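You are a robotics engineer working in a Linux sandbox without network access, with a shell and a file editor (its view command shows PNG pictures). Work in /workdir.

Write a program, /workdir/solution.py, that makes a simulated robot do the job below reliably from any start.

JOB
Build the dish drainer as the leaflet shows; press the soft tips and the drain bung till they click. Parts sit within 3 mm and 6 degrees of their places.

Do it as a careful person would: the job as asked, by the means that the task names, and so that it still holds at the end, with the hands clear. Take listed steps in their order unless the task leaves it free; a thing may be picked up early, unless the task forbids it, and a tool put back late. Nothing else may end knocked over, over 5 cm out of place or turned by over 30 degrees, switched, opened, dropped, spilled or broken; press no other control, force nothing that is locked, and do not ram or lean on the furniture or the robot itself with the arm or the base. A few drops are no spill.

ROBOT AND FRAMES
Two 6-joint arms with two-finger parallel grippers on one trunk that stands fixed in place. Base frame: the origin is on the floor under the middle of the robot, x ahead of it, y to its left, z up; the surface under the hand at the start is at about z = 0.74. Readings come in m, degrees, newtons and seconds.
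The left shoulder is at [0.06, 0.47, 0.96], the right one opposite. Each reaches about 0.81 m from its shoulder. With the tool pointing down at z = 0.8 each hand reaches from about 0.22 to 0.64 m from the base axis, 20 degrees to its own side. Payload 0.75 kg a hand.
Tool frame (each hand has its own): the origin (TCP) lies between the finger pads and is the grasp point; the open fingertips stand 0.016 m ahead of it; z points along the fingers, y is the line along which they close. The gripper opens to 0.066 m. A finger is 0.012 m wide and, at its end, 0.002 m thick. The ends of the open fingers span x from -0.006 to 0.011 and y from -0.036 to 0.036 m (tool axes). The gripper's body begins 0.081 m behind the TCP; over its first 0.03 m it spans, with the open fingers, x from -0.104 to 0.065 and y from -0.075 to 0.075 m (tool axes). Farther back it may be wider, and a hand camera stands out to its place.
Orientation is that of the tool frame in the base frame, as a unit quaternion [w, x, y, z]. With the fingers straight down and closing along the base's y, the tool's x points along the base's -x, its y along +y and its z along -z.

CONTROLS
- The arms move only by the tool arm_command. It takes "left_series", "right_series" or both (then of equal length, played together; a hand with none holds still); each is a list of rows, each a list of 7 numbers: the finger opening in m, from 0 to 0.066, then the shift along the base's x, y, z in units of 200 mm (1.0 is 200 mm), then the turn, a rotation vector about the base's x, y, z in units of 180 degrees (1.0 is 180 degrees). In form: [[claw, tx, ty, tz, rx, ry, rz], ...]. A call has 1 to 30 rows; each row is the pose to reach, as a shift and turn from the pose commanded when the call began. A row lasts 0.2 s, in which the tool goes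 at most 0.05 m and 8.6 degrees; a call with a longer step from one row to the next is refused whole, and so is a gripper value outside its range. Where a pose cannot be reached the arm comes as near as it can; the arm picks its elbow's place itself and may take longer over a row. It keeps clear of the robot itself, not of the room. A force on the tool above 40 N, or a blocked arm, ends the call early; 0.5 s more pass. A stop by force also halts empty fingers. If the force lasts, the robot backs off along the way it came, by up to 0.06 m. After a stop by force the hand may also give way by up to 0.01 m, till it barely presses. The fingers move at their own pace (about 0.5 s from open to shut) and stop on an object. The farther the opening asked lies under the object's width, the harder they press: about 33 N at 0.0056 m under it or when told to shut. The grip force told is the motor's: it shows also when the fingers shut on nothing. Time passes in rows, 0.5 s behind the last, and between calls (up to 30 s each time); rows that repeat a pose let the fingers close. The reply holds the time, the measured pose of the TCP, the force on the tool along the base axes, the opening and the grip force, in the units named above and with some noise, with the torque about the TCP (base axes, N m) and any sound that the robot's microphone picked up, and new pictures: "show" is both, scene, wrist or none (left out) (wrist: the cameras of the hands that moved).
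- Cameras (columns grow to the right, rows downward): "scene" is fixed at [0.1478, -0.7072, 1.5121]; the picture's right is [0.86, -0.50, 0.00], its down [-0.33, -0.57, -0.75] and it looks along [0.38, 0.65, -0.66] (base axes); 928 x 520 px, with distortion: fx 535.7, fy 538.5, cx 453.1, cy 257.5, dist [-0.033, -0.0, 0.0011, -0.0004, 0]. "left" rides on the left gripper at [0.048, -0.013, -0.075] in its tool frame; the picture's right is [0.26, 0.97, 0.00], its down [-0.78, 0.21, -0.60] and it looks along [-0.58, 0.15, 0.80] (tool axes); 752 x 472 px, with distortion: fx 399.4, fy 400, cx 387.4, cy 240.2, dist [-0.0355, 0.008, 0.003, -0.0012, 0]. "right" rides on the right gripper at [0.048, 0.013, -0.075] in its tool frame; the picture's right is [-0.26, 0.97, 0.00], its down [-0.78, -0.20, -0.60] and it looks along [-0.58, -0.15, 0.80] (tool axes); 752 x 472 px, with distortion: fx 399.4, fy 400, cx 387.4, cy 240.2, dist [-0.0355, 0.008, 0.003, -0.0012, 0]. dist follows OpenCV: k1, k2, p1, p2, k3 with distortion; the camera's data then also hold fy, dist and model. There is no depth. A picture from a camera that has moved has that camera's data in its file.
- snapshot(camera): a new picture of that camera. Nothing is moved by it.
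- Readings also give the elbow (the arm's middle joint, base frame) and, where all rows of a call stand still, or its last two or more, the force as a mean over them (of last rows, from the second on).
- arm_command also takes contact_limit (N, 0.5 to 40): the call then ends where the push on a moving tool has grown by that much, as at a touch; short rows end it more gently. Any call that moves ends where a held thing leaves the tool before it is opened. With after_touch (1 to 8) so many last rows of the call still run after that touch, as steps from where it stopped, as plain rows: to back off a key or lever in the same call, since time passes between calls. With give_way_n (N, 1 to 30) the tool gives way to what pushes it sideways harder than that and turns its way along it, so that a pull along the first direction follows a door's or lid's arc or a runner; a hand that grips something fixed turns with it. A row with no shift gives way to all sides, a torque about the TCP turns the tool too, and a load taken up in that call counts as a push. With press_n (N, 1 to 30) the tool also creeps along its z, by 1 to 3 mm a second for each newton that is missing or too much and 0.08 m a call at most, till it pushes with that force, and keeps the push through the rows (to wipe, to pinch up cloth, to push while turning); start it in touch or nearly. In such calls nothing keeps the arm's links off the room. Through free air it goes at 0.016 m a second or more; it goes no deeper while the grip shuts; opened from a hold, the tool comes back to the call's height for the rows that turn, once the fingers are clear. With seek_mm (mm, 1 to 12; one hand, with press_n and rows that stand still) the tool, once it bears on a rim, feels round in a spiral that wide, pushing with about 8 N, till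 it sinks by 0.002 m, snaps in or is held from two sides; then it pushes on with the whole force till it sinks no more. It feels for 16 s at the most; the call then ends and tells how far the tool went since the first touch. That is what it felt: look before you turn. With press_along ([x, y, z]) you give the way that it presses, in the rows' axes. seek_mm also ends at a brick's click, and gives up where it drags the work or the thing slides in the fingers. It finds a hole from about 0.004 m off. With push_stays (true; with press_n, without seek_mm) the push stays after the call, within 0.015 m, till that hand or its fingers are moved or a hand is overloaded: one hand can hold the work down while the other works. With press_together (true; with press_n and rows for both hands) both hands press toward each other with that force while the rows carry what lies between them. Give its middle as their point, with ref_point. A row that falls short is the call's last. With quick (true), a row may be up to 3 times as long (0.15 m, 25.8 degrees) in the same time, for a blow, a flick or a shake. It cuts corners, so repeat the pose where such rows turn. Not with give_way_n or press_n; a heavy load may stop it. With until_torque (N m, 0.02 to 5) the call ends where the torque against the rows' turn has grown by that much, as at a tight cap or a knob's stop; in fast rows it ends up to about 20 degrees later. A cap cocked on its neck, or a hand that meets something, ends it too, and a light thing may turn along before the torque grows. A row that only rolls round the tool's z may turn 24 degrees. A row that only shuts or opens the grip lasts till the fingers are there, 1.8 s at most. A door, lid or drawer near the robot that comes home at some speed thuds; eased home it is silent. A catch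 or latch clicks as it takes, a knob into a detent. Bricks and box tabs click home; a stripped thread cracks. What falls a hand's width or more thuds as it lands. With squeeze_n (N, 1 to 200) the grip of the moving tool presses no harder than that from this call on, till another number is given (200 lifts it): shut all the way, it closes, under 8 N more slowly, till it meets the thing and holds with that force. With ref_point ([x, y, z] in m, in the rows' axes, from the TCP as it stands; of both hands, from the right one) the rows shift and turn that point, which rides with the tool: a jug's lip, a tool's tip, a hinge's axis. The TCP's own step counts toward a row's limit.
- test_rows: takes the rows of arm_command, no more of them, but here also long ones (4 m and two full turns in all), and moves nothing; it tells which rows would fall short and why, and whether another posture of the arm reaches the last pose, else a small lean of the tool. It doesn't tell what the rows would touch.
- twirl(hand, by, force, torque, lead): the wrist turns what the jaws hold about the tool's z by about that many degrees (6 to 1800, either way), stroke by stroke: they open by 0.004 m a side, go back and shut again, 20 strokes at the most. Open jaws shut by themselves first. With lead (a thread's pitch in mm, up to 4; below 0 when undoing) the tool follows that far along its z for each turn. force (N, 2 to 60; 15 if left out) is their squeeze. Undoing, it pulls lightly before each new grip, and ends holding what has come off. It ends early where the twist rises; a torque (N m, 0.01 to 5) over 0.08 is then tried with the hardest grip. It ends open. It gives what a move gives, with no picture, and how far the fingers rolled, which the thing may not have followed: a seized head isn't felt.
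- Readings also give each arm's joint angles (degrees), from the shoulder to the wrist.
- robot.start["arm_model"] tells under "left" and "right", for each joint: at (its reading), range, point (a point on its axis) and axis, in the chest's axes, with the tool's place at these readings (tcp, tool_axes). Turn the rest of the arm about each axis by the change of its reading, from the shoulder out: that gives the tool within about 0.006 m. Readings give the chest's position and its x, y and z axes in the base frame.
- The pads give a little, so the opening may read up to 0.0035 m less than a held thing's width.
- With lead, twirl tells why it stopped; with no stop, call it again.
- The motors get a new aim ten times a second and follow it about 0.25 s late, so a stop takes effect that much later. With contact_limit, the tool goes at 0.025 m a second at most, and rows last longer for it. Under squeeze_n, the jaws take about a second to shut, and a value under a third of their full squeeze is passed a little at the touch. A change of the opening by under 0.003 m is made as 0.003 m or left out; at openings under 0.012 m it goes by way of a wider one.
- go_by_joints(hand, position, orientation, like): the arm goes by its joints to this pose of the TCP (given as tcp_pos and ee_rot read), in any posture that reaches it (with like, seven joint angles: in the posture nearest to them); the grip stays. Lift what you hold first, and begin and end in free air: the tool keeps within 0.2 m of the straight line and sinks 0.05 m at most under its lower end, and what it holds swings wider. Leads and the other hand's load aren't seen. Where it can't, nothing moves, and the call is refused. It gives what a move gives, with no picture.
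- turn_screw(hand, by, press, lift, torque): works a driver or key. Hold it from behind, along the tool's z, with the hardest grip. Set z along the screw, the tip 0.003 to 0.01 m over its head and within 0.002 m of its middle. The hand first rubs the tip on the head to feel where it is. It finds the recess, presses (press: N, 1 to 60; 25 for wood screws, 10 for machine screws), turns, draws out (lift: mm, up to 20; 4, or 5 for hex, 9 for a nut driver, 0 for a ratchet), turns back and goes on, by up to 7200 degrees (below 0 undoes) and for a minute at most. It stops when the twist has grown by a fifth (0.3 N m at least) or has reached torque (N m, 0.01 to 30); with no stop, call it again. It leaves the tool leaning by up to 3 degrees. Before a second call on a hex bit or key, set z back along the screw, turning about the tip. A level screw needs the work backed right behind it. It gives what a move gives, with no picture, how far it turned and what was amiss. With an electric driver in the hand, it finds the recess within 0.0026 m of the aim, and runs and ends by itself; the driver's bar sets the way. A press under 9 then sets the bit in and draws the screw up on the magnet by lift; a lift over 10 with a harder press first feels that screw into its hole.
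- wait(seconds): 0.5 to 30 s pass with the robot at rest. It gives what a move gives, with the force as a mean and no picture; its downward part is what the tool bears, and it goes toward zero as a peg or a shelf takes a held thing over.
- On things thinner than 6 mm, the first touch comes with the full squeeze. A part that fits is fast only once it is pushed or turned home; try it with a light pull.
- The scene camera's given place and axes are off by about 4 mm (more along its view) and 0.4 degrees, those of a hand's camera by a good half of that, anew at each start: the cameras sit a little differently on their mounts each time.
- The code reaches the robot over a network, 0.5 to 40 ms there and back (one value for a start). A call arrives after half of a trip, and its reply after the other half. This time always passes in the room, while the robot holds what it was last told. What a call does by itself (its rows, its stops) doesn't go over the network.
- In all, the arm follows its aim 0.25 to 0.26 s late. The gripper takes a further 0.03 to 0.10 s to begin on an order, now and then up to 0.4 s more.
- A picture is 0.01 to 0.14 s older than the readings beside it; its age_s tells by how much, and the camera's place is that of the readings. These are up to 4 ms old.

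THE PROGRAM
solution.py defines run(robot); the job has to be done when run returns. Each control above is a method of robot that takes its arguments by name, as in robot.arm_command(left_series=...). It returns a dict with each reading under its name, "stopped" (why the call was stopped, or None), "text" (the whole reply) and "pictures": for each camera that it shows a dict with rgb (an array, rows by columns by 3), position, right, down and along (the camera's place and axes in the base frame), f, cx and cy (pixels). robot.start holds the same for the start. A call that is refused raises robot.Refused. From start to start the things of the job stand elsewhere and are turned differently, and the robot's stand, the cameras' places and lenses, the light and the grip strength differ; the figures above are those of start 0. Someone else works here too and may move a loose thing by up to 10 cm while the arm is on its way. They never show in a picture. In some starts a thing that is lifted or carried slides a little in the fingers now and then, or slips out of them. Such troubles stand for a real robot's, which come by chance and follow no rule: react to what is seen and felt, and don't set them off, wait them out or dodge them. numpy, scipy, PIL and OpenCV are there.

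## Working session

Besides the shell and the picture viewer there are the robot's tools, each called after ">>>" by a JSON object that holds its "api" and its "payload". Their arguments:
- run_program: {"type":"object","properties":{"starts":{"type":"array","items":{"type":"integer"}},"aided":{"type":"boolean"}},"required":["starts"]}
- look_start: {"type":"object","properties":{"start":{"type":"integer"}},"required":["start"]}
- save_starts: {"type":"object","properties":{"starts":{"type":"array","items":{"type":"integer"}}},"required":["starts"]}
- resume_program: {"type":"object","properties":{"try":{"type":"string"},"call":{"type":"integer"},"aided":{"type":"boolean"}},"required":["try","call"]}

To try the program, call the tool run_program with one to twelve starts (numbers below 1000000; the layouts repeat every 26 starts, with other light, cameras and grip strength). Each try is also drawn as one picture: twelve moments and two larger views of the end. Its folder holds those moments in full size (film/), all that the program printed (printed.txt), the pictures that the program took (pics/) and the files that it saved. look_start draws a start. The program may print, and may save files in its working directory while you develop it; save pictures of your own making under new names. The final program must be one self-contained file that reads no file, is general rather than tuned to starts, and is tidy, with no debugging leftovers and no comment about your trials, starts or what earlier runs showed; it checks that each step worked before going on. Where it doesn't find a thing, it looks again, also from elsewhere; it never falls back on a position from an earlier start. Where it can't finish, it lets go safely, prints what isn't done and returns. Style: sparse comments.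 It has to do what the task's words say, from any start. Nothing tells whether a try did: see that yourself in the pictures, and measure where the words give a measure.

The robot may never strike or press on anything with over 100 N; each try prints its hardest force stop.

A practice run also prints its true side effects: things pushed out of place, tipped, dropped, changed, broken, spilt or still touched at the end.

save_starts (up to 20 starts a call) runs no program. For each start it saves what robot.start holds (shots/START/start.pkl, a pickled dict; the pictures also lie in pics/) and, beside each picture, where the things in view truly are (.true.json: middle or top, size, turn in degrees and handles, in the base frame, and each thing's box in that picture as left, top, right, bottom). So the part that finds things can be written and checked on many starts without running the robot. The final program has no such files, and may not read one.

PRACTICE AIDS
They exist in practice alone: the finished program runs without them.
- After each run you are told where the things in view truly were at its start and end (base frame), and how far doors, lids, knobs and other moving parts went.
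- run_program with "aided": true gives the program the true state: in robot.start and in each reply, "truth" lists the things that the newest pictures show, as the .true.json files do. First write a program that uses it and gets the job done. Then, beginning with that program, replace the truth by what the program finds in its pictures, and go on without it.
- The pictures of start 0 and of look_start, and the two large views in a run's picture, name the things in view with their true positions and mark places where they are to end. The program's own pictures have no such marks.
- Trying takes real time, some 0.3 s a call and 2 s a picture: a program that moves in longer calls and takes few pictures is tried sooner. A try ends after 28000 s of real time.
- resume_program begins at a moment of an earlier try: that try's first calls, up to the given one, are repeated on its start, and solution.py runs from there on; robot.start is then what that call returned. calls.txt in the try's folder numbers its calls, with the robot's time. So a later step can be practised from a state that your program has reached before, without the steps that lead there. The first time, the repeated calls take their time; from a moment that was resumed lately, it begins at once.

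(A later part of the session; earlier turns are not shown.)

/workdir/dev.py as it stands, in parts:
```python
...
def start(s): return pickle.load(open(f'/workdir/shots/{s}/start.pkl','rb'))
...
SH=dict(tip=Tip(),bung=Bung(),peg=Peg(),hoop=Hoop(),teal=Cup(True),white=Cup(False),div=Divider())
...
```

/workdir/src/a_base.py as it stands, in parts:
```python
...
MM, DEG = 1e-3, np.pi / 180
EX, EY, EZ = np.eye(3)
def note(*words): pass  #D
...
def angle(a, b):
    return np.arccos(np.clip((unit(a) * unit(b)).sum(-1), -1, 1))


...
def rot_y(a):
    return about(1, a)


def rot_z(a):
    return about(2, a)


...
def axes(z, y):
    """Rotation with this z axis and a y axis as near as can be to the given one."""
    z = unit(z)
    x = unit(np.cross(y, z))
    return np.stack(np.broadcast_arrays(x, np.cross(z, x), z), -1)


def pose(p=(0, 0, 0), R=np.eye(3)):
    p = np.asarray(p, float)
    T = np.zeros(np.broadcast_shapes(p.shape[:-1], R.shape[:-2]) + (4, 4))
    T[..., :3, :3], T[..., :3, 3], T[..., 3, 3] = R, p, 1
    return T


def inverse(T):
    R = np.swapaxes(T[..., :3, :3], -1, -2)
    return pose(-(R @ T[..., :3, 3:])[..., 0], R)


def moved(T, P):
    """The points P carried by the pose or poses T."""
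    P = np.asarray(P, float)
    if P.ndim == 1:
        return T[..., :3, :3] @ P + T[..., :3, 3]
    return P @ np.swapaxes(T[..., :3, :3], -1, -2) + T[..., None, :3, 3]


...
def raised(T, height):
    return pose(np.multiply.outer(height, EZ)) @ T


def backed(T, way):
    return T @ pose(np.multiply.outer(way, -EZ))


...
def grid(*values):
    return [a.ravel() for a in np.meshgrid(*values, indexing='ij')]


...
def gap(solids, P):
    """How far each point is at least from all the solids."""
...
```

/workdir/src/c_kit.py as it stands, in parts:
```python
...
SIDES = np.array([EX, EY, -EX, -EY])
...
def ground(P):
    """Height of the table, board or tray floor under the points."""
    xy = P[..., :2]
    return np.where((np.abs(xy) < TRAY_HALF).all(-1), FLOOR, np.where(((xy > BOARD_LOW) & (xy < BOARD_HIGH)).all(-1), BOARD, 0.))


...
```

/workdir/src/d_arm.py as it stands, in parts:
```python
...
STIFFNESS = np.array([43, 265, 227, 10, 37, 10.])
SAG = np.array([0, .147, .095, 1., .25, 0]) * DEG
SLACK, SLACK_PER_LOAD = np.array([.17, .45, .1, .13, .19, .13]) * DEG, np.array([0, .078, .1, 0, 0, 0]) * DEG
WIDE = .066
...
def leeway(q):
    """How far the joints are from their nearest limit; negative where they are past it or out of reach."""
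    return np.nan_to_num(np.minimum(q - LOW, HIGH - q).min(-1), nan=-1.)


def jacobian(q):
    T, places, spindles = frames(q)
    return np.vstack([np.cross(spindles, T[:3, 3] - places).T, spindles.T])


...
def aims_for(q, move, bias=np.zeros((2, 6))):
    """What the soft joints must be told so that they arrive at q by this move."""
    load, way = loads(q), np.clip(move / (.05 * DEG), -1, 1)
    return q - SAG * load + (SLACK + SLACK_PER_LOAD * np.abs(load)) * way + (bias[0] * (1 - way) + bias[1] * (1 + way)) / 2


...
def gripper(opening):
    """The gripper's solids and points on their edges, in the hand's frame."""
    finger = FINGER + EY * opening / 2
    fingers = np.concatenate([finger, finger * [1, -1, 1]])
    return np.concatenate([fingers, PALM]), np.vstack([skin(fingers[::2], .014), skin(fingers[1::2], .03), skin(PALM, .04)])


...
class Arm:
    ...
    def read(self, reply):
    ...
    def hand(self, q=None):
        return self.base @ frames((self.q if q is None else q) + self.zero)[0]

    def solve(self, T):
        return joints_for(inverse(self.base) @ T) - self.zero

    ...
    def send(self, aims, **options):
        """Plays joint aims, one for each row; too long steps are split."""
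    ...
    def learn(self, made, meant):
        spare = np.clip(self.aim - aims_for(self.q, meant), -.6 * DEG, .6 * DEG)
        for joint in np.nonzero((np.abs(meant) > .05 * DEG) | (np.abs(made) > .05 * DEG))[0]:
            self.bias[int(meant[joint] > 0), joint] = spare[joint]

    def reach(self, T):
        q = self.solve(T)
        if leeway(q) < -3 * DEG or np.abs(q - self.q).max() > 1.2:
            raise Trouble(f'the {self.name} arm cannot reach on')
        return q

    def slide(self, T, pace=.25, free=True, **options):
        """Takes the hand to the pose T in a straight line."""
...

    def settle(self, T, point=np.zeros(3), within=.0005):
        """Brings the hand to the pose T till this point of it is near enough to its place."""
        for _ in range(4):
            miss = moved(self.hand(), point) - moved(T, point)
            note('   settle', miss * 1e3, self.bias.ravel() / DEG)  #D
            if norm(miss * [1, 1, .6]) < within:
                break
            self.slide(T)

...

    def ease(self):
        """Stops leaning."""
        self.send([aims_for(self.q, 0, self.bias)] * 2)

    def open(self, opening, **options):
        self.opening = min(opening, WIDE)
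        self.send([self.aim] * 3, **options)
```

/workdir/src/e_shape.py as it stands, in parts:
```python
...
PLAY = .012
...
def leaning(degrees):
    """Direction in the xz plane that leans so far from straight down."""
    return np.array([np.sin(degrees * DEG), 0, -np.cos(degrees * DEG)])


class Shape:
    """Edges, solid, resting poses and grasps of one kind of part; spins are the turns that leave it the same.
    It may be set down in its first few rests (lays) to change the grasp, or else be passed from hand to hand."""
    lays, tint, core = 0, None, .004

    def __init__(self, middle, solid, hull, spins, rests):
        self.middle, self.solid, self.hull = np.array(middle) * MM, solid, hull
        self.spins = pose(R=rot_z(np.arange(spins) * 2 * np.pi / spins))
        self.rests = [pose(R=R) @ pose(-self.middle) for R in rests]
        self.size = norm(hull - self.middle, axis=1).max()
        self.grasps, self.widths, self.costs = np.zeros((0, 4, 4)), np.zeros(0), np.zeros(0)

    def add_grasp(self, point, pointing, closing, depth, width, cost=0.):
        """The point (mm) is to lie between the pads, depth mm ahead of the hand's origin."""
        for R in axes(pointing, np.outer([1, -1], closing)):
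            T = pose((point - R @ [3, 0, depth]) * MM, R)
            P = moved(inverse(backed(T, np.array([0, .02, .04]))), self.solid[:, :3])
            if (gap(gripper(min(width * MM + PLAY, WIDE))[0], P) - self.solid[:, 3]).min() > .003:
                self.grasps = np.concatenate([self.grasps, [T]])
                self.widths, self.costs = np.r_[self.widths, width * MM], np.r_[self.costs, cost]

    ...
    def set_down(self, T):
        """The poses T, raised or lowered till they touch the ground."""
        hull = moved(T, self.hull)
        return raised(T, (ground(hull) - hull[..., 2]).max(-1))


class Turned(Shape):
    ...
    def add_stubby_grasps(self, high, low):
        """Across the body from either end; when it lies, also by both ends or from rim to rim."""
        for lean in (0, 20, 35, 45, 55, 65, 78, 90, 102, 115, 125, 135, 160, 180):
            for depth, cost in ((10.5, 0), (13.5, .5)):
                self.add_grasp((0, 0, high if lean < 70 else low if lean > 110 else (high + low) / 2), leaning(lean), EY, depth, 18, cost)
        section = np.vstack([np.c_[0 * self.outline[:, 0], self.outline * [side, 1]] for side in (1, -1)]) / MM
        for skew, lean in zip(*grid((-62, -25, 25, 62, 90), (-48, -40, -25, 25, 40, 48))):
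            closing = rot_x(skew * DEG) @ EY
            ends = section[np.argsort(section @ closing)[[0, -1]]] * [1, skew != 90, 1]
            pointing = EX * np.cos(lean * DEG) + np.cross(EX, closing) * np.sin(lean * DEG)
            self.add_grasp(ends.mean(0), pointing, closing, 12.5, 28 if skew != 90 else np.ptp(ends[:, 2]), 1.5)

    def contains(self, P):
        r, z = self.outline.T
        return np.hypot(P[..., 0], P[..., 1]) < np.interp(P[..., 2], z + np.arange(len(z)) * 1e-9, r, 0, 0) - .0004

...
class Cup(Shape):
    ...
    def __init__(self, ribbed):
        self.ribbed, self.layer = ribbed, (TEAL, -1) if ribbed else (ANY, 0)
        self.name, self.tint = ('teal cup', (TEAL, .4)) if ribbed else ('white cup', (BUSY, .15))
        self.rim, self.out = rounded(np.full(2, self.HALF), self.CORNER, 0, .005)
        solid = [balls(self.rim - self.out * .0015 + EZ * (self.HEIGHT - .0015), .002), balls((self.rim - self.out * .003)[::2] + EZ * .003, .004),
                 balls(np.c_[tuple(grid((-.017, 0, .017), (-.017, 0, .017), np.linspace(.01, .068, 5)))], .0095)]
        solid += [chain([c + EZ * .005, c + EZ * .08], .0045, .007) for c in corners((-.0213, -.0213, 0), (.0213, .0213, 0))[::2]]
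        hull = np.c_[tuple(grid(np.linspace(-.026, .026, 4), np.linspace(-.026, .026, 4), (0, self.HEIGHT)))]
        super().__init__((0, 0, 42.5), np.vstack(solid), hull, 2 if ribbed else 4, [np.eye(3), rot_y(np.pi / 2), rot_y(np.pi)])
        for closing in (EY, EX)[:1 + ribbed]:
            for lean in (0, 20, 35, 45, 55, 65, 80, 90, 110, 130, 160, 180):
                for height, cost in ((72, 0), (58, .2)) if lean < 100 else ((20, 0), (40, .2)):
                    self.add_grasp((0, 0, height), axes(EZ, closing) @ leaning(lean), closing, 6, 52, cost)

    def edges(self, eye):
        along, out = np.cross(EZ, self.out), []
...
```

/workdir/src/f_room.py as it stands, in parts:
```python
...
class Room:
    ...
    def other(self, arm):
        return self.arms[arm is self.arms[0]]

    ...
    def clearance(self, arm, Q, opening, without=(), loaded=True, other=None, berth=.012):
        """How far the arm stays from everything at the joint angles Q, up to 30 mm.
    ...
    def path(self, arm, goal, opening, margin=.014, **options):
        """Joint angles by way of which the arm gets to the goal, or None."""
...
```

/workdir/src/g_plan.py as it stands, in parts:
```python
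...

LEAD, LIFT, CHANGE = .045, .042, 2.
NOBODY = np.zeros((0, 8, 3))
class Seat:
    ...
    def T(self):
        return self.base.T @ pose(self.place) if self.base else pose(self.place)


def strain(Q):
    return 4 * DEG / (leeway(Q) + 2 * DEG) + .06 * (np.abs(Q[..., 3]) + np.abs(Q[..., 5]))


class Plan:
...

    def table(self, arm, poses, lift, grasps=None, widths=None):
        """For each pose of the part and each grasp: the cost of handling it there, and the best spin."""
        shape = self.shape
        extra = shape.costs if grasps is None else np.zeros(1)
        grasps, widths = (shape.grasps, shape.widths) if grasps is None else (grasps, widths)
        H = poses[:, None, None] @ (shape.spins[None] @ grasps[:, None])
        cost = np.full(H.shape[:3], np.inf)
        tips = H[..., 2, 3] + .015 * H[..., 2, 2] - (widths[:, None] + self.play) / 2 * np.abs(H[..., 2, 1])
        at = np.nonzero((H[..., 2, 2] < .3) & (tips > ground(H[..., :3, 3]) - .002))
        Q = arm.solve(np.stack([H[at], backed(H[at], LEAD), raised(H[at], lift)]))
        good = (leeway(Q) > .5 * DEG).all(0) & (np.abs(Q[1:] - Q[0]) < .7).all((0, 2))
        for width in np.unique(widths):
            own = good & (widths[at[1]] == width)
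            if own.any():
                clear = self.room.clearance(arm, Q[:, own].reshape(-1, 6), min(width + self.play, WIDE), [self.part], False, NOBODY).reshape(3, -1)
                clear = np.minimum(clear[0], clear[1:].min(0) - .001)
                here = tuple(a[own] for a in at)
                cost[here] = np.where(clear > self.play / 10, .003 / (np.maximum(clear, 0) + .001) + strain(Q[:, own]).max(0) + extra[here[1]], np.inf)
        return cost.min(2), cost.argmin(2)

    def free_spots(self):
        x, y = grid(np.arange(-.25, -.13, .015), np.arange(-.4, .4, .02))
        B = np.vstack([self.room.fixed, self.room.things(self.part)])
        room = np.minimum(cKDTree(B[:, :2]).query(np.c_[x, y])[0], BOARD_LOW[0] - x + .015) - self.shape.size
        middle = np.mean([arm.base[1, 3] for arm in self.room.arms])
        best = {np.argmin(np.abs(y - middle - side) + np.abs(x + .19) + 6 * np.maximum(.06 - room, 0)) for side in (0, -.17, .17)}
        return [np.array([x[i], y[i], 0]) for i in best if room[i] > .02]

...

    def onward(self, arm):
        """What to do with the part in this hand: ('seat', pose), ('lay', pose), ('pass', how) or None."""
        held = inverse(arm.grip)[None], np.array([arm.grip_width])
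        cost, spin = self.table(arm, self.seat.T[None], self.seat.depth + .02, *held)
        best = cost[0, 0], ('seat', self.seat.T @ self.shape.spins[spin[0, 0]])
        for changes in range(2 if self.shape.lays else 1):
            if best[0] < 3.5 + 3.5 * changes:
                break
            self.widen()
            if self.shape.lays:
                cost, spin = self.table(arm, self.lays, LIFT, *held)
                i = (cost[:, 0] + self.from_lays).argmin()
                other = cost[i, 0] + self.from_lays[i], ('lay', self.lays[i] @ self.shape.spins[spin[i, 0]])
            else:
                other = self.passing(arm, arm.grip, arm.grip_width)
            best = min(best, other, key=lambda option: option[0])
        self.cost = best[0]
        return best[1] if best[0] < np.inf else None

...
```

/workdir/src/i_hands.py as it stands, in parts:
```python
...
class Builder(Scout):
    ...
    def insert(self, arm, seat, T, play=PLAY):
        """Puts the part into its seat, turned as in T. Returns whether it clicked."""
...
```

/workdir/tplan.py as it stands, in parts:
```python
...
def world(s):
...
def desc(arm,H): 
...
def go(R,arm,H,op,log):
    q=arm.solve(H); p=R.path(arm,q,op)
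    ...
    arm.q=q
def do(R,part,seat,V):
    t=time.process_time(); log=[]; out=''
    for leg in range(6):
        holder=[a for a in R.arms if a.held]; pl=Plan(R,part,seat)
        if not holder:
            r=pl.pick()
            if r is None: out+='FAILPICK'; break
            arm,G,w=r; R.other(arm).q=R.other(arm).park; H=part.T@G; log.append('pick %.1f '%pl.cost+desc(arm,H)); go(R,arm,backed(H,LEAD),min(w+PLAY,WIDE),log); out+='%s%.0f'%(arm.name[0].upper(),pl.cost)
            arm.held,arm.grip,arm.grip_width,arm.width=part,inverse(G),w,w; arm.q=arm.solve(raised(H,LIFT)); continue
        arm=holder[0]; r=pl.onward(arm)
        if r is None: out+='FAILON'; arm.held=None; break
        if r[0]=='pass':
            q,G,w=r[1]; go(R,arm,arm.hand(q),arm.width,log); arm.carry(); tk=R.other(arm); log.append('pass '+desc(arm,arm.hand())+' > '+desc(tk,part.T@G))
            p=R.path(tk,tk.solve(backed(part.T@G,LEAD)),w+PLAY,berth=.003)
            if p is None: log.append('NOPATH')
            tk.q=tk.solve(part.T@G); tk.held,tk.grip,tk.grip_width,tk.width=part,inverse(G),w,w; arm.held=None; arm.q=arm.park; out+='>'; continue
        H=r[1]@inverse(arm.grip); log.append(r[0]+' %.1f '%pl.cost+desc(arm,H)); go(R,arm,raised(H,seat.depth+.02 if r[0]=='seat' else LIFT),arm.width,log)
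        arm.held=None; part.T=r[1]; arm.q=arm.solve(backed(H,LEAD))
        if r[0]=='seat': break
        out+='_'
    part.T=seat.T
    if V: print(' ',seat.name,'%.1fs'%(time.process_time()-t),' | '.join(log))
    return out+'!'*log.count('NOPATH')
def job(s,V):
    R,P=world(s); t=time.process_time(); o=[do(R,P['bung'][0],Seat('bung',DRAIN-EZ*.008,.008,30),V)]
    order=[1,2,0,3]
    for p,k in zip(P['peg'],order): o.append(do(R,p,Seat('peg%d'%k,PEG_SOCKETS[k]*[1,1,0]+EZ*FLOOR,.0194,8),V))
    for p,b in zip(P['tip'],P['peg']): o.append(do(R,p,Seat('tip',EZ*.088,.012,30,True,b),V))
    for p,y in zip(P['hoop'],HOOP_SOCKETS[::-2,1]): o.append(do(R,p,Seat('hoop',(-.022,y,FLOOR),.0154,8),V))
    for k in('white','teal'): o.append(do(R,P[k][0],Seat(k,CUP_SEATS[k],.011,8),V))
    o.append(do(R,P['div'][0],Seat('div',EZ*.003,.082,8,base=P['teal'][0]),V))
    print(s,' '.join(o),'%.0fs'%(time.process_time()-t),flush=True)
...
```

>>> {"api": "run_program", "payload": {"starts": [0]}}

```text
start 0: the program ran to its end; ended at 116 s after 98 calls; force stops 0; side effects: none; picture: runs/017_start0/film.png
truly, at the start (base frame, m): plate hoop middle [0.518, 0.368, 0.798], turned -90.0 degrees; plate hoop middle [0.518, 0.332, 0.798], turned -90.0 degrees; plate hoop middle [0.518, 0.296, 0.798], turned -90.0 degrees; plate hoop middle [0.518, 0.26, 0.798], turned -90.0 degrees; plate hoop middle [0.518, 0.224, 0.798], turned -90.0 degrees; plate hoop middle [0.518, 0.188, 0.798], turned -90.0 degrees; bamboo peg middle [0.533, -0.202, 0.802], turned 90.0 degrees; bamboo peg middle [0.533, -0.252, 0.802], turned 90.0 degrees; bamboo peg middle [0.533, -0.302, 0.802], turned 90.0 degrees; bamboo peg middle [0.533, -0.352, 0.802], turned 90.0 degrees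; white cutlery cup middle [0.629, -0.431, 0.788], turned -73.0 degrees; teal cutlery cup middle [0.659, -0.251, 0.794], turned 108.0 degrees; orange cup divider middle [0.658, 0.293, 0.803], turned -90.0 degrees; soft peg tip middle [0.361, -0.361, 0.75], turned -105.0 degrees; soft peg tip middle [0.397, -0.266, 0.75], turned -93.0 degrees; soft peg tip middle [0.48, -0.232, 0.762], turned 151.0 degrees
truly, at the end (base frame, m): plate hoop middle [0.518, 0.368, 0.798], turned -90.0 degrees; plate hoop middle [0.518, 0.332, 0.798], turned -90.0 degrees; plate hoop middle [0.518, 0.296, 0.798], turned -90.0 degrees; plate hoop middle [0.518, 0.26, 0.798], turned -90.0 degrees; plate hoop middle [0.518, 0.224, 0.798], turned -90.0 degrees; plate hoop middle [0.518, 0.188, 0.798], turned -90.0 degrees; bamboo peg middle [0.533, -0.202, 0.802], turned 90.0 degrees; bamboo peg middle [0.533, -0.352, 0.802], turned 90.0 degrees; white cutlery cup middle [0.629, -0.431, 0.788], turned -73.0 degrees; teal cutlery cup middle [0.659, -0.251, 0.794], turned 108.0 degrees; orange cup divider middle [0.658, 0.293, 0.803], turned -90.0 degrees; soft peg tip middle [0.361, -0.361, 0.75], turned -105.0 degrees; soft peg tip middle [0.48, -0.232, 0.762], turned 151.0 degrees; orange drain bung middle [0.665, 0.089, 0.761], turned -81.0 degrees; drainer base middle [0.528, 0.003, 0.765], turned -90.0 degrees
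```

```bash
cd /workdir; sed -E 's/  +/ /g' runs/017_start0/log.txt
```

```text
18 24| kick 2 joint 1 step 0.025
18 24| [[ 0.03 0.06 0.19 0.21 0.23 0.25 0.27 0.31 0.33 0.38 0.38 0.43 0.44 0.51]
 [-0.03 -0.07 -0.16 -0.15 -0.16 -0.21 -0.27 -0.27 -0.29 -0.3 -0.3 -0.34 -0.35 -0.38]
 [-0.09 -0.12 0.03 -0.04 -0.1 -0.09 -0.03 -0.1 -0.01 -0.08 -0.16 -0.09 -0.1 -0.03]
 [ 0.4 0.59 0.3 0.12 0.21 0.42 0.19 0.31 0.21 0.4 0.61 0.38 0.31 0.69]]
34 42| kick 2 joint 5 step 0.08
34 42| [[-0.36 -0.54 -0.35 0.3 0.14 0.09 0.21 0.48 0.28 0.36 0.77 0.58 0.96 0.54]
 [-0.06 -0.1 -0.07 0.04 0.01 0.01 0.01 0.04 0.01 0.06 0.12 0.1 0.16 0.09]
 [ 0.17 0.48 0.47 0.12 0.16 0.2 0.21 0.19 0.28 0.29 0.08 0.18 -0.01 0.25]
 [ 0.17 0.08 0.47 0.47 0.37 0.08 0.29 0.08 0.48 0.27 0.38 0.09 0.46 0.26]]
50 60| kick 2 joint 4 step 0.08
50 60| [[ 0.18 0.69 0.39 0.58 0.57 0.68 0.87 0.77 1.28 1.08 1.18 1.2 1.27 1.51]
 [-0.03 -0.03 -0.07 -0.09 -0.15 -0.2 -0.18 -0.22 -0.23 -0.31 -0.27 -0.31 -0.37 -0.39]
 [ 0.01 -0.07 -0.08 -0.11 -0.08 -0.02 -0.07 -0.05 -0.08 0.02 -0.11 -0.08 0.11 0.09]
 [ 0.2 -0.1 0.32 0.08 0.01 0.11 -0.18 -0.18 -0.19 0.22 0.2 0.2 -0.29 0.03]]
66 79| kick 8 joint 1 step 0.025
66 79| [[ 0.11 0.19 0.26 0.24 0.26 0.43 0.43 0.44 0.45 0.47 0.46 0.53 0.53 0.54]
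 [ 0.04 0.06 0.11 0.11 0.11 0.11 0.12 0.13 0.11 0.18 0.16 0.17 0.19 0.17]
 [-0.05 -0.09 -0.19 -0.16 -0.17 -0.2 -0.18 -0.18 -0.07 -0.21 -0.15 -0.16 -0.02 0.02]
 [ 0.31 0.54 0.41 0.11 0.31 0.4 0.42 0.61 0.13 0.22 0.41 0.31 0.31 0.31]]
82 98| kick 8 joint 5 step 0.08
82 98| [[ 0.58 0.59 0.68 0.65 0.79 0.74 0.83 0.88 0.96 1.02 1.21 1.06 1.28 1.58]
 [-0.06 -0.11 -0.09 -0.15 -0.22 -0.24 -0.26 -0.3 -0.35 -0.37 -0.39 -0.44 -0.43 -0.43]
 [-0.05 -0.02 -0.11 -0.07 -0.02 0.02 0.01 -0. 0.05 0.19 0.17 0.25 0.17 0.07]
 [ 0.19 0.3 -0.21 0.1 0.11 -0.11 -0.01 -0.21 -0.21 0.31 -0.1 -0.19 -0. 0.28]]
98 116| kick 8 joint 4 step 0.08
98 116| [[ 0.06 0.16 0.27 0.3 0.29 0.37 0.38 0.39 0.76 0.68 0.87 0.99 0.97 1.19]
 [ 0.06 0.13 0.1 0.18 0.15 0.21 0.24 0.2 0.21 0.27 0.28 0.24 0.32 0.31]
 [-0.07 -0.1 0.15 0.02 0.09 -0.02 -0.11 -0.01 0.02 -0.09 -0.1 0.04 -0.08 -0.12]
 [ 0.1 0.18 0.28 0.21 0.19 0.18 0.29 0.31 0.19 0.01 -0.02 0. 0.08 0.08]]
```

```bash
cd /workdir; cp -r src old/src_ctx3; python3 - <<'E'
import re
def sub(f,a,b):
    s=open(f).read(); assert s.count(a)==1,(f,a,s.count(a)); open(f,'w').write(s.replace(a,b))
f='src/d_arm.py'
sub(f,"SAG = np.array([0, .147, .095, 1., .25, 0]) * DEG","SAG = np.array([0, .149, .11, .7, .26, 0]) * DEG")
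sub(f,"np.array([.17, .45, .1, .13, .19, .13]) * DEG, np.array([0, .078, .1, 0, 0, 0]) * DEG","np.array([.14, .33, .22, .13, .2, .15]) * DEG, np.array([0, .09, .035, 0, 0, 0]) * DEG")
sub(f,"""            self.bias[int(meant[joint] > 0), joint] = spare[joint]
""","""            way = int(meant[joint] > 0)
            self.bias[way, joint] += .3 * (spare[joint] - self.bias[way, joint])
""")
s=open(f).read()
i=s.index("    def settle("); j=s.index("    def ease(")
s=s[:i]+'''    def settle(self, T, point=np.zeros(3), within=.0008, height=.6):
        """Brings the hand to the pose T till this point of it is near enough to its place; height weighs the error in z."""
        for _ in range(4):
            miss = moved(self.hand(), point) - moved(T, point)
            note('   settle', miss * 1e3)  #D
            if norm(miss * [1, 1, height]) < within:
                break
            self.slide(T)

    def softness(self):
        """How far the hand gives upward for each newton."""
        return (jacobian(self.q)[2] ** 2 / STIFFNESS).sum()

    def lean(self, T, force):
        """Goes to the pose T and bears straight down with this further force on what holds against it."""
        q = self.reach(T)
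        aim = aims_for(q, q - self.q, self.bias) + jacobian(q)[:3].T @ (-EZ * force) / STIFFNESS
        rows = 2 + int(norm(T[:3, 3] - self.hand()[:3, 3]) / .008)
        return self.send(np.linspace(self.aim, aim, rows + 1)[np.r_[1:rows + 1, rows]])

'''+s[j:]
s=s.replace('''        self.send([self.aim] * 3, **options)''','''        return self.send([self.aim] * 3, **options)''')
open(f,'w').write(s)

f='src/e_shape.py'
s=open(f).read()
i=s.index('        """Across the body from either end; when'); j=s.index("    def contains(")
s=s[:i]+'''        """Across the body, from either end or from the side."""
        for lean in (0, 20, 35, 45, 55, 65, 78, 90, 102, 115, 125, 135, 160, 180):
            for depth, cost in ((10.5, 0), (13.5, .5)):
                self.add_grasp((0, 0, high if lean < 70 else low if lean > 110 else (high + low) / 2), leaning(lean), EY, depth, 18, cost)
        self.pinches, self.flats = np.array([(0, 0, (high + low) / 2 * MM)]), np.zeros((0, 3))

'''+s[j:]
open(f,'w').write(s)
sub(f,'''    It may be set down in its first few rests (lays) to change the grasp, or else be passed from hand to hand."""
    lays, tint, core = 0, None, .004
''','''    It may be set down in its first few rests (lays) to change the grasp, or else be passed from hand to hand.
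    A makeshift grasp closes on one of the pinches, nearly along one of the flats if it has any."""
    lays, tint, core, pinches = 0, None, .004, ()
''')
sub(f,'''                    self.add_grasp((0, 0, height), axes(EZ, closing) @ leaning(lean), closing, 6, 52, cost)
''','''                    self.add_grasp((0, 0, height), axes(EZ, closing) @ leaning(lean), closing, 6, 52, cost)
        self.pinches, self.flats = np.vstack([(SIDES * .012 + EZ * z) for z in (.022, .05, .074)]), SIDES
''')
E
python3 - <<'E'
import sys; sys.path.insert(0,'/workdir')
from dev import *
for k,s in SH.items(): print(k,len(s.grasps),len(s.solid),len(s.hull))
E
```

```text
tip 56 2 40
bung 56 3 70
peg 96 20 40
hoop 158 64 24
teal 96 171 32
white 48 171 32
div 80 165 18
```

```bash
cd /workdir; python3 - <<'E'
def sub(f,a,b):
    s=open(f).read(); assert s.count(a)==1,(f,a,s.count(a)); open(f,'w').write(s.replace(a,b))
f='src/g_plan.py'
s=open(f).read()
i=s.index("    def table("); j=s.index("    def free_spots(")
s=s[:i]+'''    def rate(self, arm, H, widths, lift, lead=LEAD, without=()):
        """The cost of handling the part with the hand at the poses H."""
        widths, cost = np.broadcast_to(widths, H.shape[:-2]), np.full(H.shape[:-2], np.inf)
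        tips = H[..., 2, 3] + .015 * H[..., 2, 2] - (widths + self.play) / 2 * np.abs(H[..., 2, 1])
        at = np.nonzero((H[..., 2, 2] < .3) & (tips > ground(H[..., :3, 3]) - .002))
        Q = arm.solve(np.stack([H[at], backed(H[at], lead), raised(H[at], lift)]))
        good = (leeway(Q) > .5 * DEG).all(0) & (np.abs(Q[1:] - Q[0]) < .7).all((0, 2))
        for width in np.unique(widths[at][good]):
            own, least = np.nonzero(good & (widths[at] == width))[0], .03
            for stage, more in zip(Q, (0, .001, .001)):
                if len(own):
                    least = np.minimum(least, self.room.clearance(arm, stage[own], min(width + self.play, WIDE), [self.part, *without], False, NOBODY) - more)
                    own, least = own[least > self.play / 10], least[least > self.play / 10]
            cost[tuple(a[own] for a in at)] = .003 / (least + .001) + strain(Q[:, own]).max(0)
        return cost

    def table(self, arm, poses, lift, grasps=None, widths=None):
        """For each pose of the part and each grasp: the cost of handling it there, and the best spin."""
        shape = self.shape
        extra = shape.costs if grasps is None else 0
        grasps, widths = (shape.grasps, shape.widths) if grasps is None else (grasps, widths)
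        cost = self.rate(arm, poses[:, None, None] @ (shape.spins[None] @ grasps[:, None]), widths[:, None], lift)
        return cost.min(2) + extra, cost.argmin(2)

'''+s[j:]
i=s.index("    def onward(")
s=s[:i]+'''    def fetch(self, without=()):
        """A makeshift grasp with which to move the part to a free spot: the arm, grasp, width and the part's new pose, or None."""
        shape, T, options = self.shape, self.part.T, []
        if not len(shape.pinches):
            return None
        bearing, tilt, roll = grid(np.arange(-100, 101, 10) * DEG, np.arange(5, 80, 7) * DEG, np.arange(0, 360, 7.5) * DEG)
        R = rot_z(bearing) @ rot_y(np.pi - tilt) @ rot_z(roll)
        closing = R[..., 1] @ T[:3, :3]
        skew = angle(closing[:, None], shape.flats).min(1) if len(shape.flats) else np.abs(R[:, 2, 1]) / 2
        R, closing, skew = (a[skew < 15 * DEG] for a in (R, closing, skew))
        widths = np.minimum(np.ceil(np.ptp(closing @ shape.hull.T, axis=1) / .004 - .2) * .004, .052)
        depth, up, k = grid((.0095, .013), (0, .003), np.arange(len(shape.pinches)))
        H = pose((moved(T, shape.pinches)[k] + np.outer(up, EZ))[:, None] - R[..., 0] * .003 - R[..., 2] * depth[:, None, None], R)
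        extra = 6 * skew + 20 * widths + (150 * up + 80 * depth)[:, None]
        turned = pose(R=rot_z(np.arange(0, 360, 15) * DEG)) @ pose(-self.part.middle) @ T
        lays = shape.set_down(np.concatenate([pose(spot) @ turned for spot in self.free_spots()] + [np.zeros((0, 4, 4))]))
        for arm in self.room.arms:
            cost = self.rate(arm, H, widths, LIFT, SHORT, without) + extra
            options += [(cost[i, j], arm, inverse(T) @ H[i, j], widths[j]) for i, j in zip(*np.nonzero(cost < np.inf))]
        for self.cost, arm, grasp, width in sorted(options, key=lambda option: option[0])[:400]:
            if shape.fits(grasp, min(width + self.play, WIDE), .0015):
                cost = self.rate(arm, lays @ grasp, width, LIFT, SHORT)
                if (cost < np.inf).any():
                    return arm, grasp, width, lays[cost.argmin()]
        return None

'''+s[i:]
s=s.replace("LEAD, LIFT, CHANGE = .045, .042, 2.","LEAD, SHORT, LIFT, CHANGE = .045, .03, .042, 2.")
open(f,'w').write(s)
f='src/e_shape.py'
sub(f,'''            P = moved(inverse(backed(T, np.array([0, .02, .04]))), self.solid[:, :3])
            if (gap(gripper(min(width * MM + PLAY, WIDE))[0], P) - self.solid[:, 3]).min() > .003:
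''','''            if self.fits(T, min(width * MM + PLAY, WIDE), .003):
''')
sub(f,'''    def add_grasp(self, point''','''    def fits(self, grasp, opening, margin):
        """Whether the open gripper gets to this grasp without touching the part."""
        P = moved(inverse(backed(grasp, np.array([0, .02, .04]))), self.solid[:, :3])
        return (gap(gripper(round(opening, 3))[0], P) - self.solid[:, 3]).min() > margin

    def add_grasp(self, point''')
s=open('tplan.py').read()
s=s.replace("""            if r is None: out+='FAILPICK'; break
""","""            if r is None or pl.cost>11:
                f=pl.fetch(); tag='f'
                if f is None and r is None:
                    for o in sorted((p for p in R.parts if p is not part and not p.seat and p.shape.name not in('peg','hoop')),key=lambda p:norm(p.middle-part.middle))[:2]:
                        f=f or pl.fetch([o]); tag='f[-%s]'%o.shape.name
                        if f: break
                if f:
                    arm,G,w,T=f; log.append('fetch %.1f '%pl.cost+desc(arm,part.T@G)+' to '+desc(arm,T@G)); out+=tag+'%s%.0f_'%(arm.name[0].upper(),pl.cost); R.other(arm).q=R.other(arm).park
                    if tag=='f': go(R,arm,backed(part.T@G,SHORT),min(w+PLAY,WIDE),log)
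                    part.T=T; arm.q=arm.park; continue
            if r is None: out+='FAILPICK'; break
""").replace("part.T=seat.T\n","part.T=seat.T; part.seat=seat\n").replace("DRAIN-EZ*.008,.008","DRAIN-EZ*.0059,.0059")
open('tplan.py','w').write(s)
E
(python3 tplan.py 0 $(seq 0 12) > v/p1.txt 2>&1 & python3 tplan.py 0 $(seq 13 25) > v/p2.txt 2>&1; wait); cat v/p1.txt v/p2.txt
```

```text
0 fL4_L4 R2 R1 R4> R1 R3 R2 R5_L1 R2 L1 L1 L1 L1 L1 L1 R1 R1 L4> 8s
1 fL3_R8_R3 R2 R1 R4> R1 R7_L2 R2 R5_L1 R2 L1 L1 L1 L1 L1 L1 R1 R3_R1 L4> 12s
2 fL4_L4 R2 R1 R4> R1 R3 R2 R5_L1 R2 L1 L1 L1 L1 L1 L1 R1 R1 L4> 8s
3 L9_R3 R2 R1 R4> R1 R3 L5_L2 R5_L1 R2 L1 L1 L1 L1 L1 L1 R1 R1 L4> 10s
4 fL4_L8_R3 R2 R1 R4> R1 R3 R3 R5_L1 R2 L1 L1 L1 L1 L1 L1 R2 R3_R1 L4> 10s
5 fL4_L8_R3 R2 R1 R4> R1 R3 R3 R7_L2 R2 L1 L1 L1 L1 L1 L1 R1 R1 L4> 10s
6 L3 R4> R2 R4> R1 R5_L1 R3 R5_L1 R2 L1 L1 L1 L1 L1 L1 R1 R1 L2 9s
7 L8_R3 R2 R1 R4> R1 R3 R2 R5_L1 R2 L1 L1 L1 L1 L1 L1 R2 fR3_R1 L4> 10s
8 L4 R2 R1 R4> R1 R4 R2 R5_L1 R2 L1 L1 L1 L1 L1 L1 R1 R1 L4> 7s
9 f[-divider]L3_L4 R2 R1 R4> R1 R5_L1 R2 R5_L1 R2 L1 L1 L1 L1 L1 L1 R1 R1 L4> 11s
10 R8_R3 R2 R1 R4> R1 R3 R2 R5_L1 R2 L1 L1 L1 L1 L1 L1 R1 R1 L4> 8s
11 L11_R3 R2 R1 R4> R1 R5 R2 R5_L1 R2 L1 L1 L1 L1 L1 L1 R1 R1 L4> 8s
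12 L8_R3 R2 R1 R4> R1 R5_L1 R2 R5_L1 R2 L1 L1 L1 L1 L1 L1 R1 fR3_R1 L4> 9s
13 L8_R3 R2 R1 R4> R1 R4 R3 R5_L1 R2 L1 L1 L1 L1 L1 L1 R1 R1 L4> 8s
14 FAILPICK R5> R2 R4> R1 R5_L2 R2 R5_L2 R2 L2 L2 L1 L1 L1 L1 fR3_R1 R3_R1 L4> 11s
15 L3! R2 R1 R4> R1 R3 R2 R7_L2 R2 L1 L1 L1 L1 L1 L1 R1 fR5_R1 L4> 8s
16 fL2_L8_R3 R2 R1 R4> R1 R3 R7_L2 R7_L2 R2 L1 L1 L1 L1 L1 L1 R1 R4_R1 L4> 13s
17 fL3_L4 R2 R1 R4> R1 R3 R2 R5_L1 R2 L1 L1 L1 L1 L1 L1 R1 R1 L4> 9s
18 f[-divider]L4_L3 R4> R4>! R4> R2 R5_L2 R5_L2 R5_L2 R2 L1 L1 L1 L1 L1 L1 R2 fR6_R1 L4> 14s
19 f[-divider]L4_L4 R2 R1 R4> R1 R3 R5_R2 R5_L1 R2 L1 L1 L1 L1 L1 L1 R1 R4_R1 L4> 11s
20 f[-divider]L3_L4 R2 R1 R4> R1 R3 R2 R7_L2 R2 L1 L1 L1 L1 L1 L1 R1 R1 L4> 8s
21 fL4_L8_R3 R2 R1 R4> R1 FAILPICK R2 R5_L1 R2 L1 L1 L1 L1 L1 L1 R1 R4_R1 L4> 11s
22 fL2_L8_R3 R2 R1 R4> R1 R3 R8_R2 R5_L1 R2 L1 L1 L1 L1 L1 L1 R3 R1 L4> 12s
23 fL3_L4! R4> R2 R4> R1 FAILPICK R4 R5_L1 R2 L1 L1 L1 L1 L1 L1 R1 R4_R1 L2 10s
24 fL3_L4 R2 R1 R4> R1 R3 R2 R5_L1 R2 L1 L1 L1 L1 L1 L1 R1 R1 L4> 7s
25 fL4_L8_R3 R2 R1 R4> R1 R3 R2 R5_L1 R2 L1 L1 L1 L1 L1 L1 R1 fR3_R1 L4> 9s
```

```bash
cd /workdir; cat > t.py <<'E'
from tplan import *
for s in (14,21,23,15,18):
    R,P=world(s); print(s,'leaflet',R.leaflet[[1,3,5,7]].round(3).tolist())
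    print('  ',[(k,(p.middle*1e3).round().astype(int).tolist(),p.T[:3,2].round(1).tolist()) for k in('bung','tip','teal','white') for p in P[k]])
E
python3 t.py; python3 tplan.py 1 15 18 23 | grep NOPATH
```

```text
14 leaflet [[0.209, 0.216, 0.001], [0.365, 0.216, 0.273], [0.212, -0.208, -0.0], [0.368, -0.208, 0.271]]
   [('bung', [157, 218, 20], [-0.9, 0.4, 0.0]), ('tip', [-130, -144, 10], [0.0, 0.0, 1.0]), ('tip', [-60, -376, 22], [0.0, 0.0, 1.0]), ('tip', [-113, -286, 22], [0.0, 0.0, 1.0]), ('tip', [-200, -330, 10], [0.0, 0.0, 1.0]), ('teal', [71, -248, 55], [0.0, 0.0, 1.0]), ('white', [170, -250, 55], [0.0, 0.0, 1.0])]
21 leaflet [[0.205, 0.177, 0.004], [0.361, 0.183, 0.276], [0.228, -0.247, 0.001], [0.384, -0.24, 0.272]]
   [('bung', [180, 127, 20], [0.9, -0.5, 0.0]), ('tip', [138, -54, 22], [0.0, 0.0, 1.0]), ('tip', [-99, -250, 22], [0.0, 0.0, 1.0]), ('tip', [46, -396, 22], [0.0, 0.0, 1.0]), ('tip', [-200, -330, 10], [0.0, 0.0, 1.0]), ('teal', [155, -228, 55], [0.0, 0.0, 1.0]), ('white', [109, -437, 42], [0.0, 0.0, 1.0])]
23 leaflet [[0.226, 0.21, 0.0], [0.38, 0.207, 0.273], [0.214, -0.214, 0.003], [0.367, -0.216, 0.275]]
   [('bung', [170, 236, 20], [0.9, -0.4, 0.0]), ('tip', [154, 38, 22], [0.0, 0.0, 1.0]), ('tip', [43, -200, 22], [0.0, 0.0, 1.0]), ('tip', [-55, -198, 22], [0.0, 0.0, 1.0]), ('tip', [-200, -330, 10], [0.0, 0.0, 1.0]), ('teal', [173, -270, 55], [0.0, 0.0, 1.0]), ('white', [61, -435, 42], [0.0, 0.0, 1.0])]
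15 leaflet [[0.231, 0.205, -0.003], [0.387, 0.198, 0.269], [0.216, -0.219, -0.004], [0.372, -0.225, 0.267]]
   [('bung', [-35, 395, 20], [0.1, 1.0, 0.0]), ('tip', [-33, -184, 22], [0.0, 0.0, 1.0]), ('tip', [-105, -287, 22], [0.0, 0.0, 1.0]), ('tip', [-50, -448, 9], [0.6, -0.8, 0.0]), ('tip', [-200, -330, 10], [0.0, 0.0, 1.0]), ('teal', [148, -80, 55], [0.0, 0.0, 1.0]), ('white', [84, -469, 26], [0.4, -0.9, 0.0])]
18 leaflet [[0.221, 0.22, -0.005], [0.377, 0.216, 0.266], [0.211, -0.204, -0.004], [0.367, -0.208, 0.267]]
   [('bung', [104, 262, 20], [-1.0, 0.2, 0.0]), ('tip', [-27, -295, 22], [0.0, 0.0, 1.0]), ('tip', [48, -307, 22], [0.0, 0.0, 1.0]), ('tip', [-84, -317, 22], [0.0, 0.0, 1.0]), ('tip', [-200, -330, 10], [0.0, 0.0, 1.0]), ('teal', [147, -172, 55], [0.0, 0.0, 1.0]), ('white', [182, -311, 55], [0.0, 0.0, 1.0])]
  bung 0.5s pick 3.0 l t38 a-78 q[9, 37, 105, -53, 50, -28] | NOPATH | seat 1.8 l t55 a-30 q[-64, 60, 61, 73, 28, -92] | via2
  peg2 1.3s pick 4.4 r t20 a15 q[29, 41, 70, -6, 49, 17] | pass r t30 a80 q[51, 25, 73, 17, 56, -15] > l t55 a-108 q[-39, 31, 86, -63, 58, 92] | NOPATH | seat 1.0 l t65 a-15 q[-41, 61, 64, 106, 24, -119] | via1
```

```bash
cd /workdir; cat > t.py <<'E'
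from tplan import *
print(start(0)['arm_model']['left']['range'])
for s in (14,19,9,20,18):
  R,P=world(s); b=P['bung'][0]; arm=R.arms[0]; T=b.T
  for wo in ([],P['div']):
    bearing, tilt, roll = grid(np.arange(-100, 101, 5) * DEG, np.arange(5, 80, 4) * DEG, np.arange(0, 360, 7.5) * DEG)
    M = rot_z(bearing) @ rot_y(np.pi - tilt) @ rot_z(roll); k=np.abs(M[:,2,1])<.6; M=M[k]; info=np.c_[bearing,tilt,roll][k]/DEG
    best=[]
    for z in (.004,.011,.0165,.022):
      for up,depth in ((0,.013),(.003,.013),(.003,.015)):
        H=pose(moved(T,EZ*z)+EZ*up-M[...,0]*.003-M[...,2]*depth,M); Q=arm.solve(H); g=np.nonzero(leeway(Q)>.5*DEG)[0]
        if len(g):
            c=R.clearance(arm,Q[g],.032,[b]+wo,False,NOBODY); i=c.argmax(); best.append((round(c[i]*1e3,1),z,up,depth,info[g[i]].round().tolist(),int((c>.0012).sum())))
    print(s,len(wo),sorted(best)[::-1][:2])
E
python3 t.py
```

```text
[[-175.0, 175.0], [-104.0, 70.0], [0.0, 0.0], [2.0, 178.0], [-175.0, 175.0], [-105.0, 126.0], [-175.0, 175.0]]
14 0 [(np.float64(0.4), 0.011, 0.003, 0.015, [0.0, 45.0, 330.0], 0), (np.float64(0.3), 0.0165, 0.003, 0.015, [0.0, 45.0, 330.0], 0)]
14 1 [(np.float64(6.3), 0.004, 0.003, 0.015, [-20.0, 45.0, 0.0], 59), (np.float64(5.0), 0.011, 0.003, 0.015, [-30.0, 41.0, 352.0], 45)]
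19 0 [(np.float64(3.1), 0.0165, 0.003, 0.015, [-40.0, 45.0, 345.0], 17), (np.float64(2.9), 0.011, 0.003, 0.015, [-40.0, 41.0, 165.0], 25)]
19 1 [(np.float64(6.8), 0.022, 0.003, 0.015, [-10.0, 37.0, 0.0], 135), (np.float64(5.7), 0.0165, 0.003, 0.015, [-5.0, 33.0, 352.0], 142)]
9 0 [(np.float64(5.5), 0.0165, 0.003, 0.015, [30.0, 49.0, 0.0], 21), (np.float64(5.1), 0.022, 0.003, 0.015, [30.0, 49.0, 0.0], 36)]
9 1 [(np.float64(7.7), 0.0165, 0.003, 0.015, [-55.0, 29.0, 180.0], 1041), (np.float64(7.5), 0.022, 0.003, 0.015, [-50.0, 25.0, 0.0], 1227)]
20 0 [(np.float64(-1.1), 0.011, 0.003, 0.015, [-50.0, 37.0, 60.0], 0), (np.float64(-1.3), 0.004, 0.003, 0.015, [-45.0, 37.0, 82.0], 0)]
20 1 [(np.float64(9.4), 0.004, 0.003, 0.015, [-45.0, 41.0, 345.0], 573), (np.float64(8.0), 0.004, 0.003, 0.013, [-50.0, 45.0, 345.0], 415)]
18 0 [(np.float64(1.2), 0.022, 0.003, 0.015, [0.0, 13.0, 172.0], 0), (np.float64(1.2), 0.011, 0.003, 0.015, [-5.0, 13.0, 315.0], 0)]
18 1 [(np.float64(5.5), 0.022, 0.003, 0.015, [-60.0, 13.0, 105.0], 71), (np.float64(4.8), 0.022, 0.003, 0.013, [-20.0, 9.0, 150.0], 46)]
```

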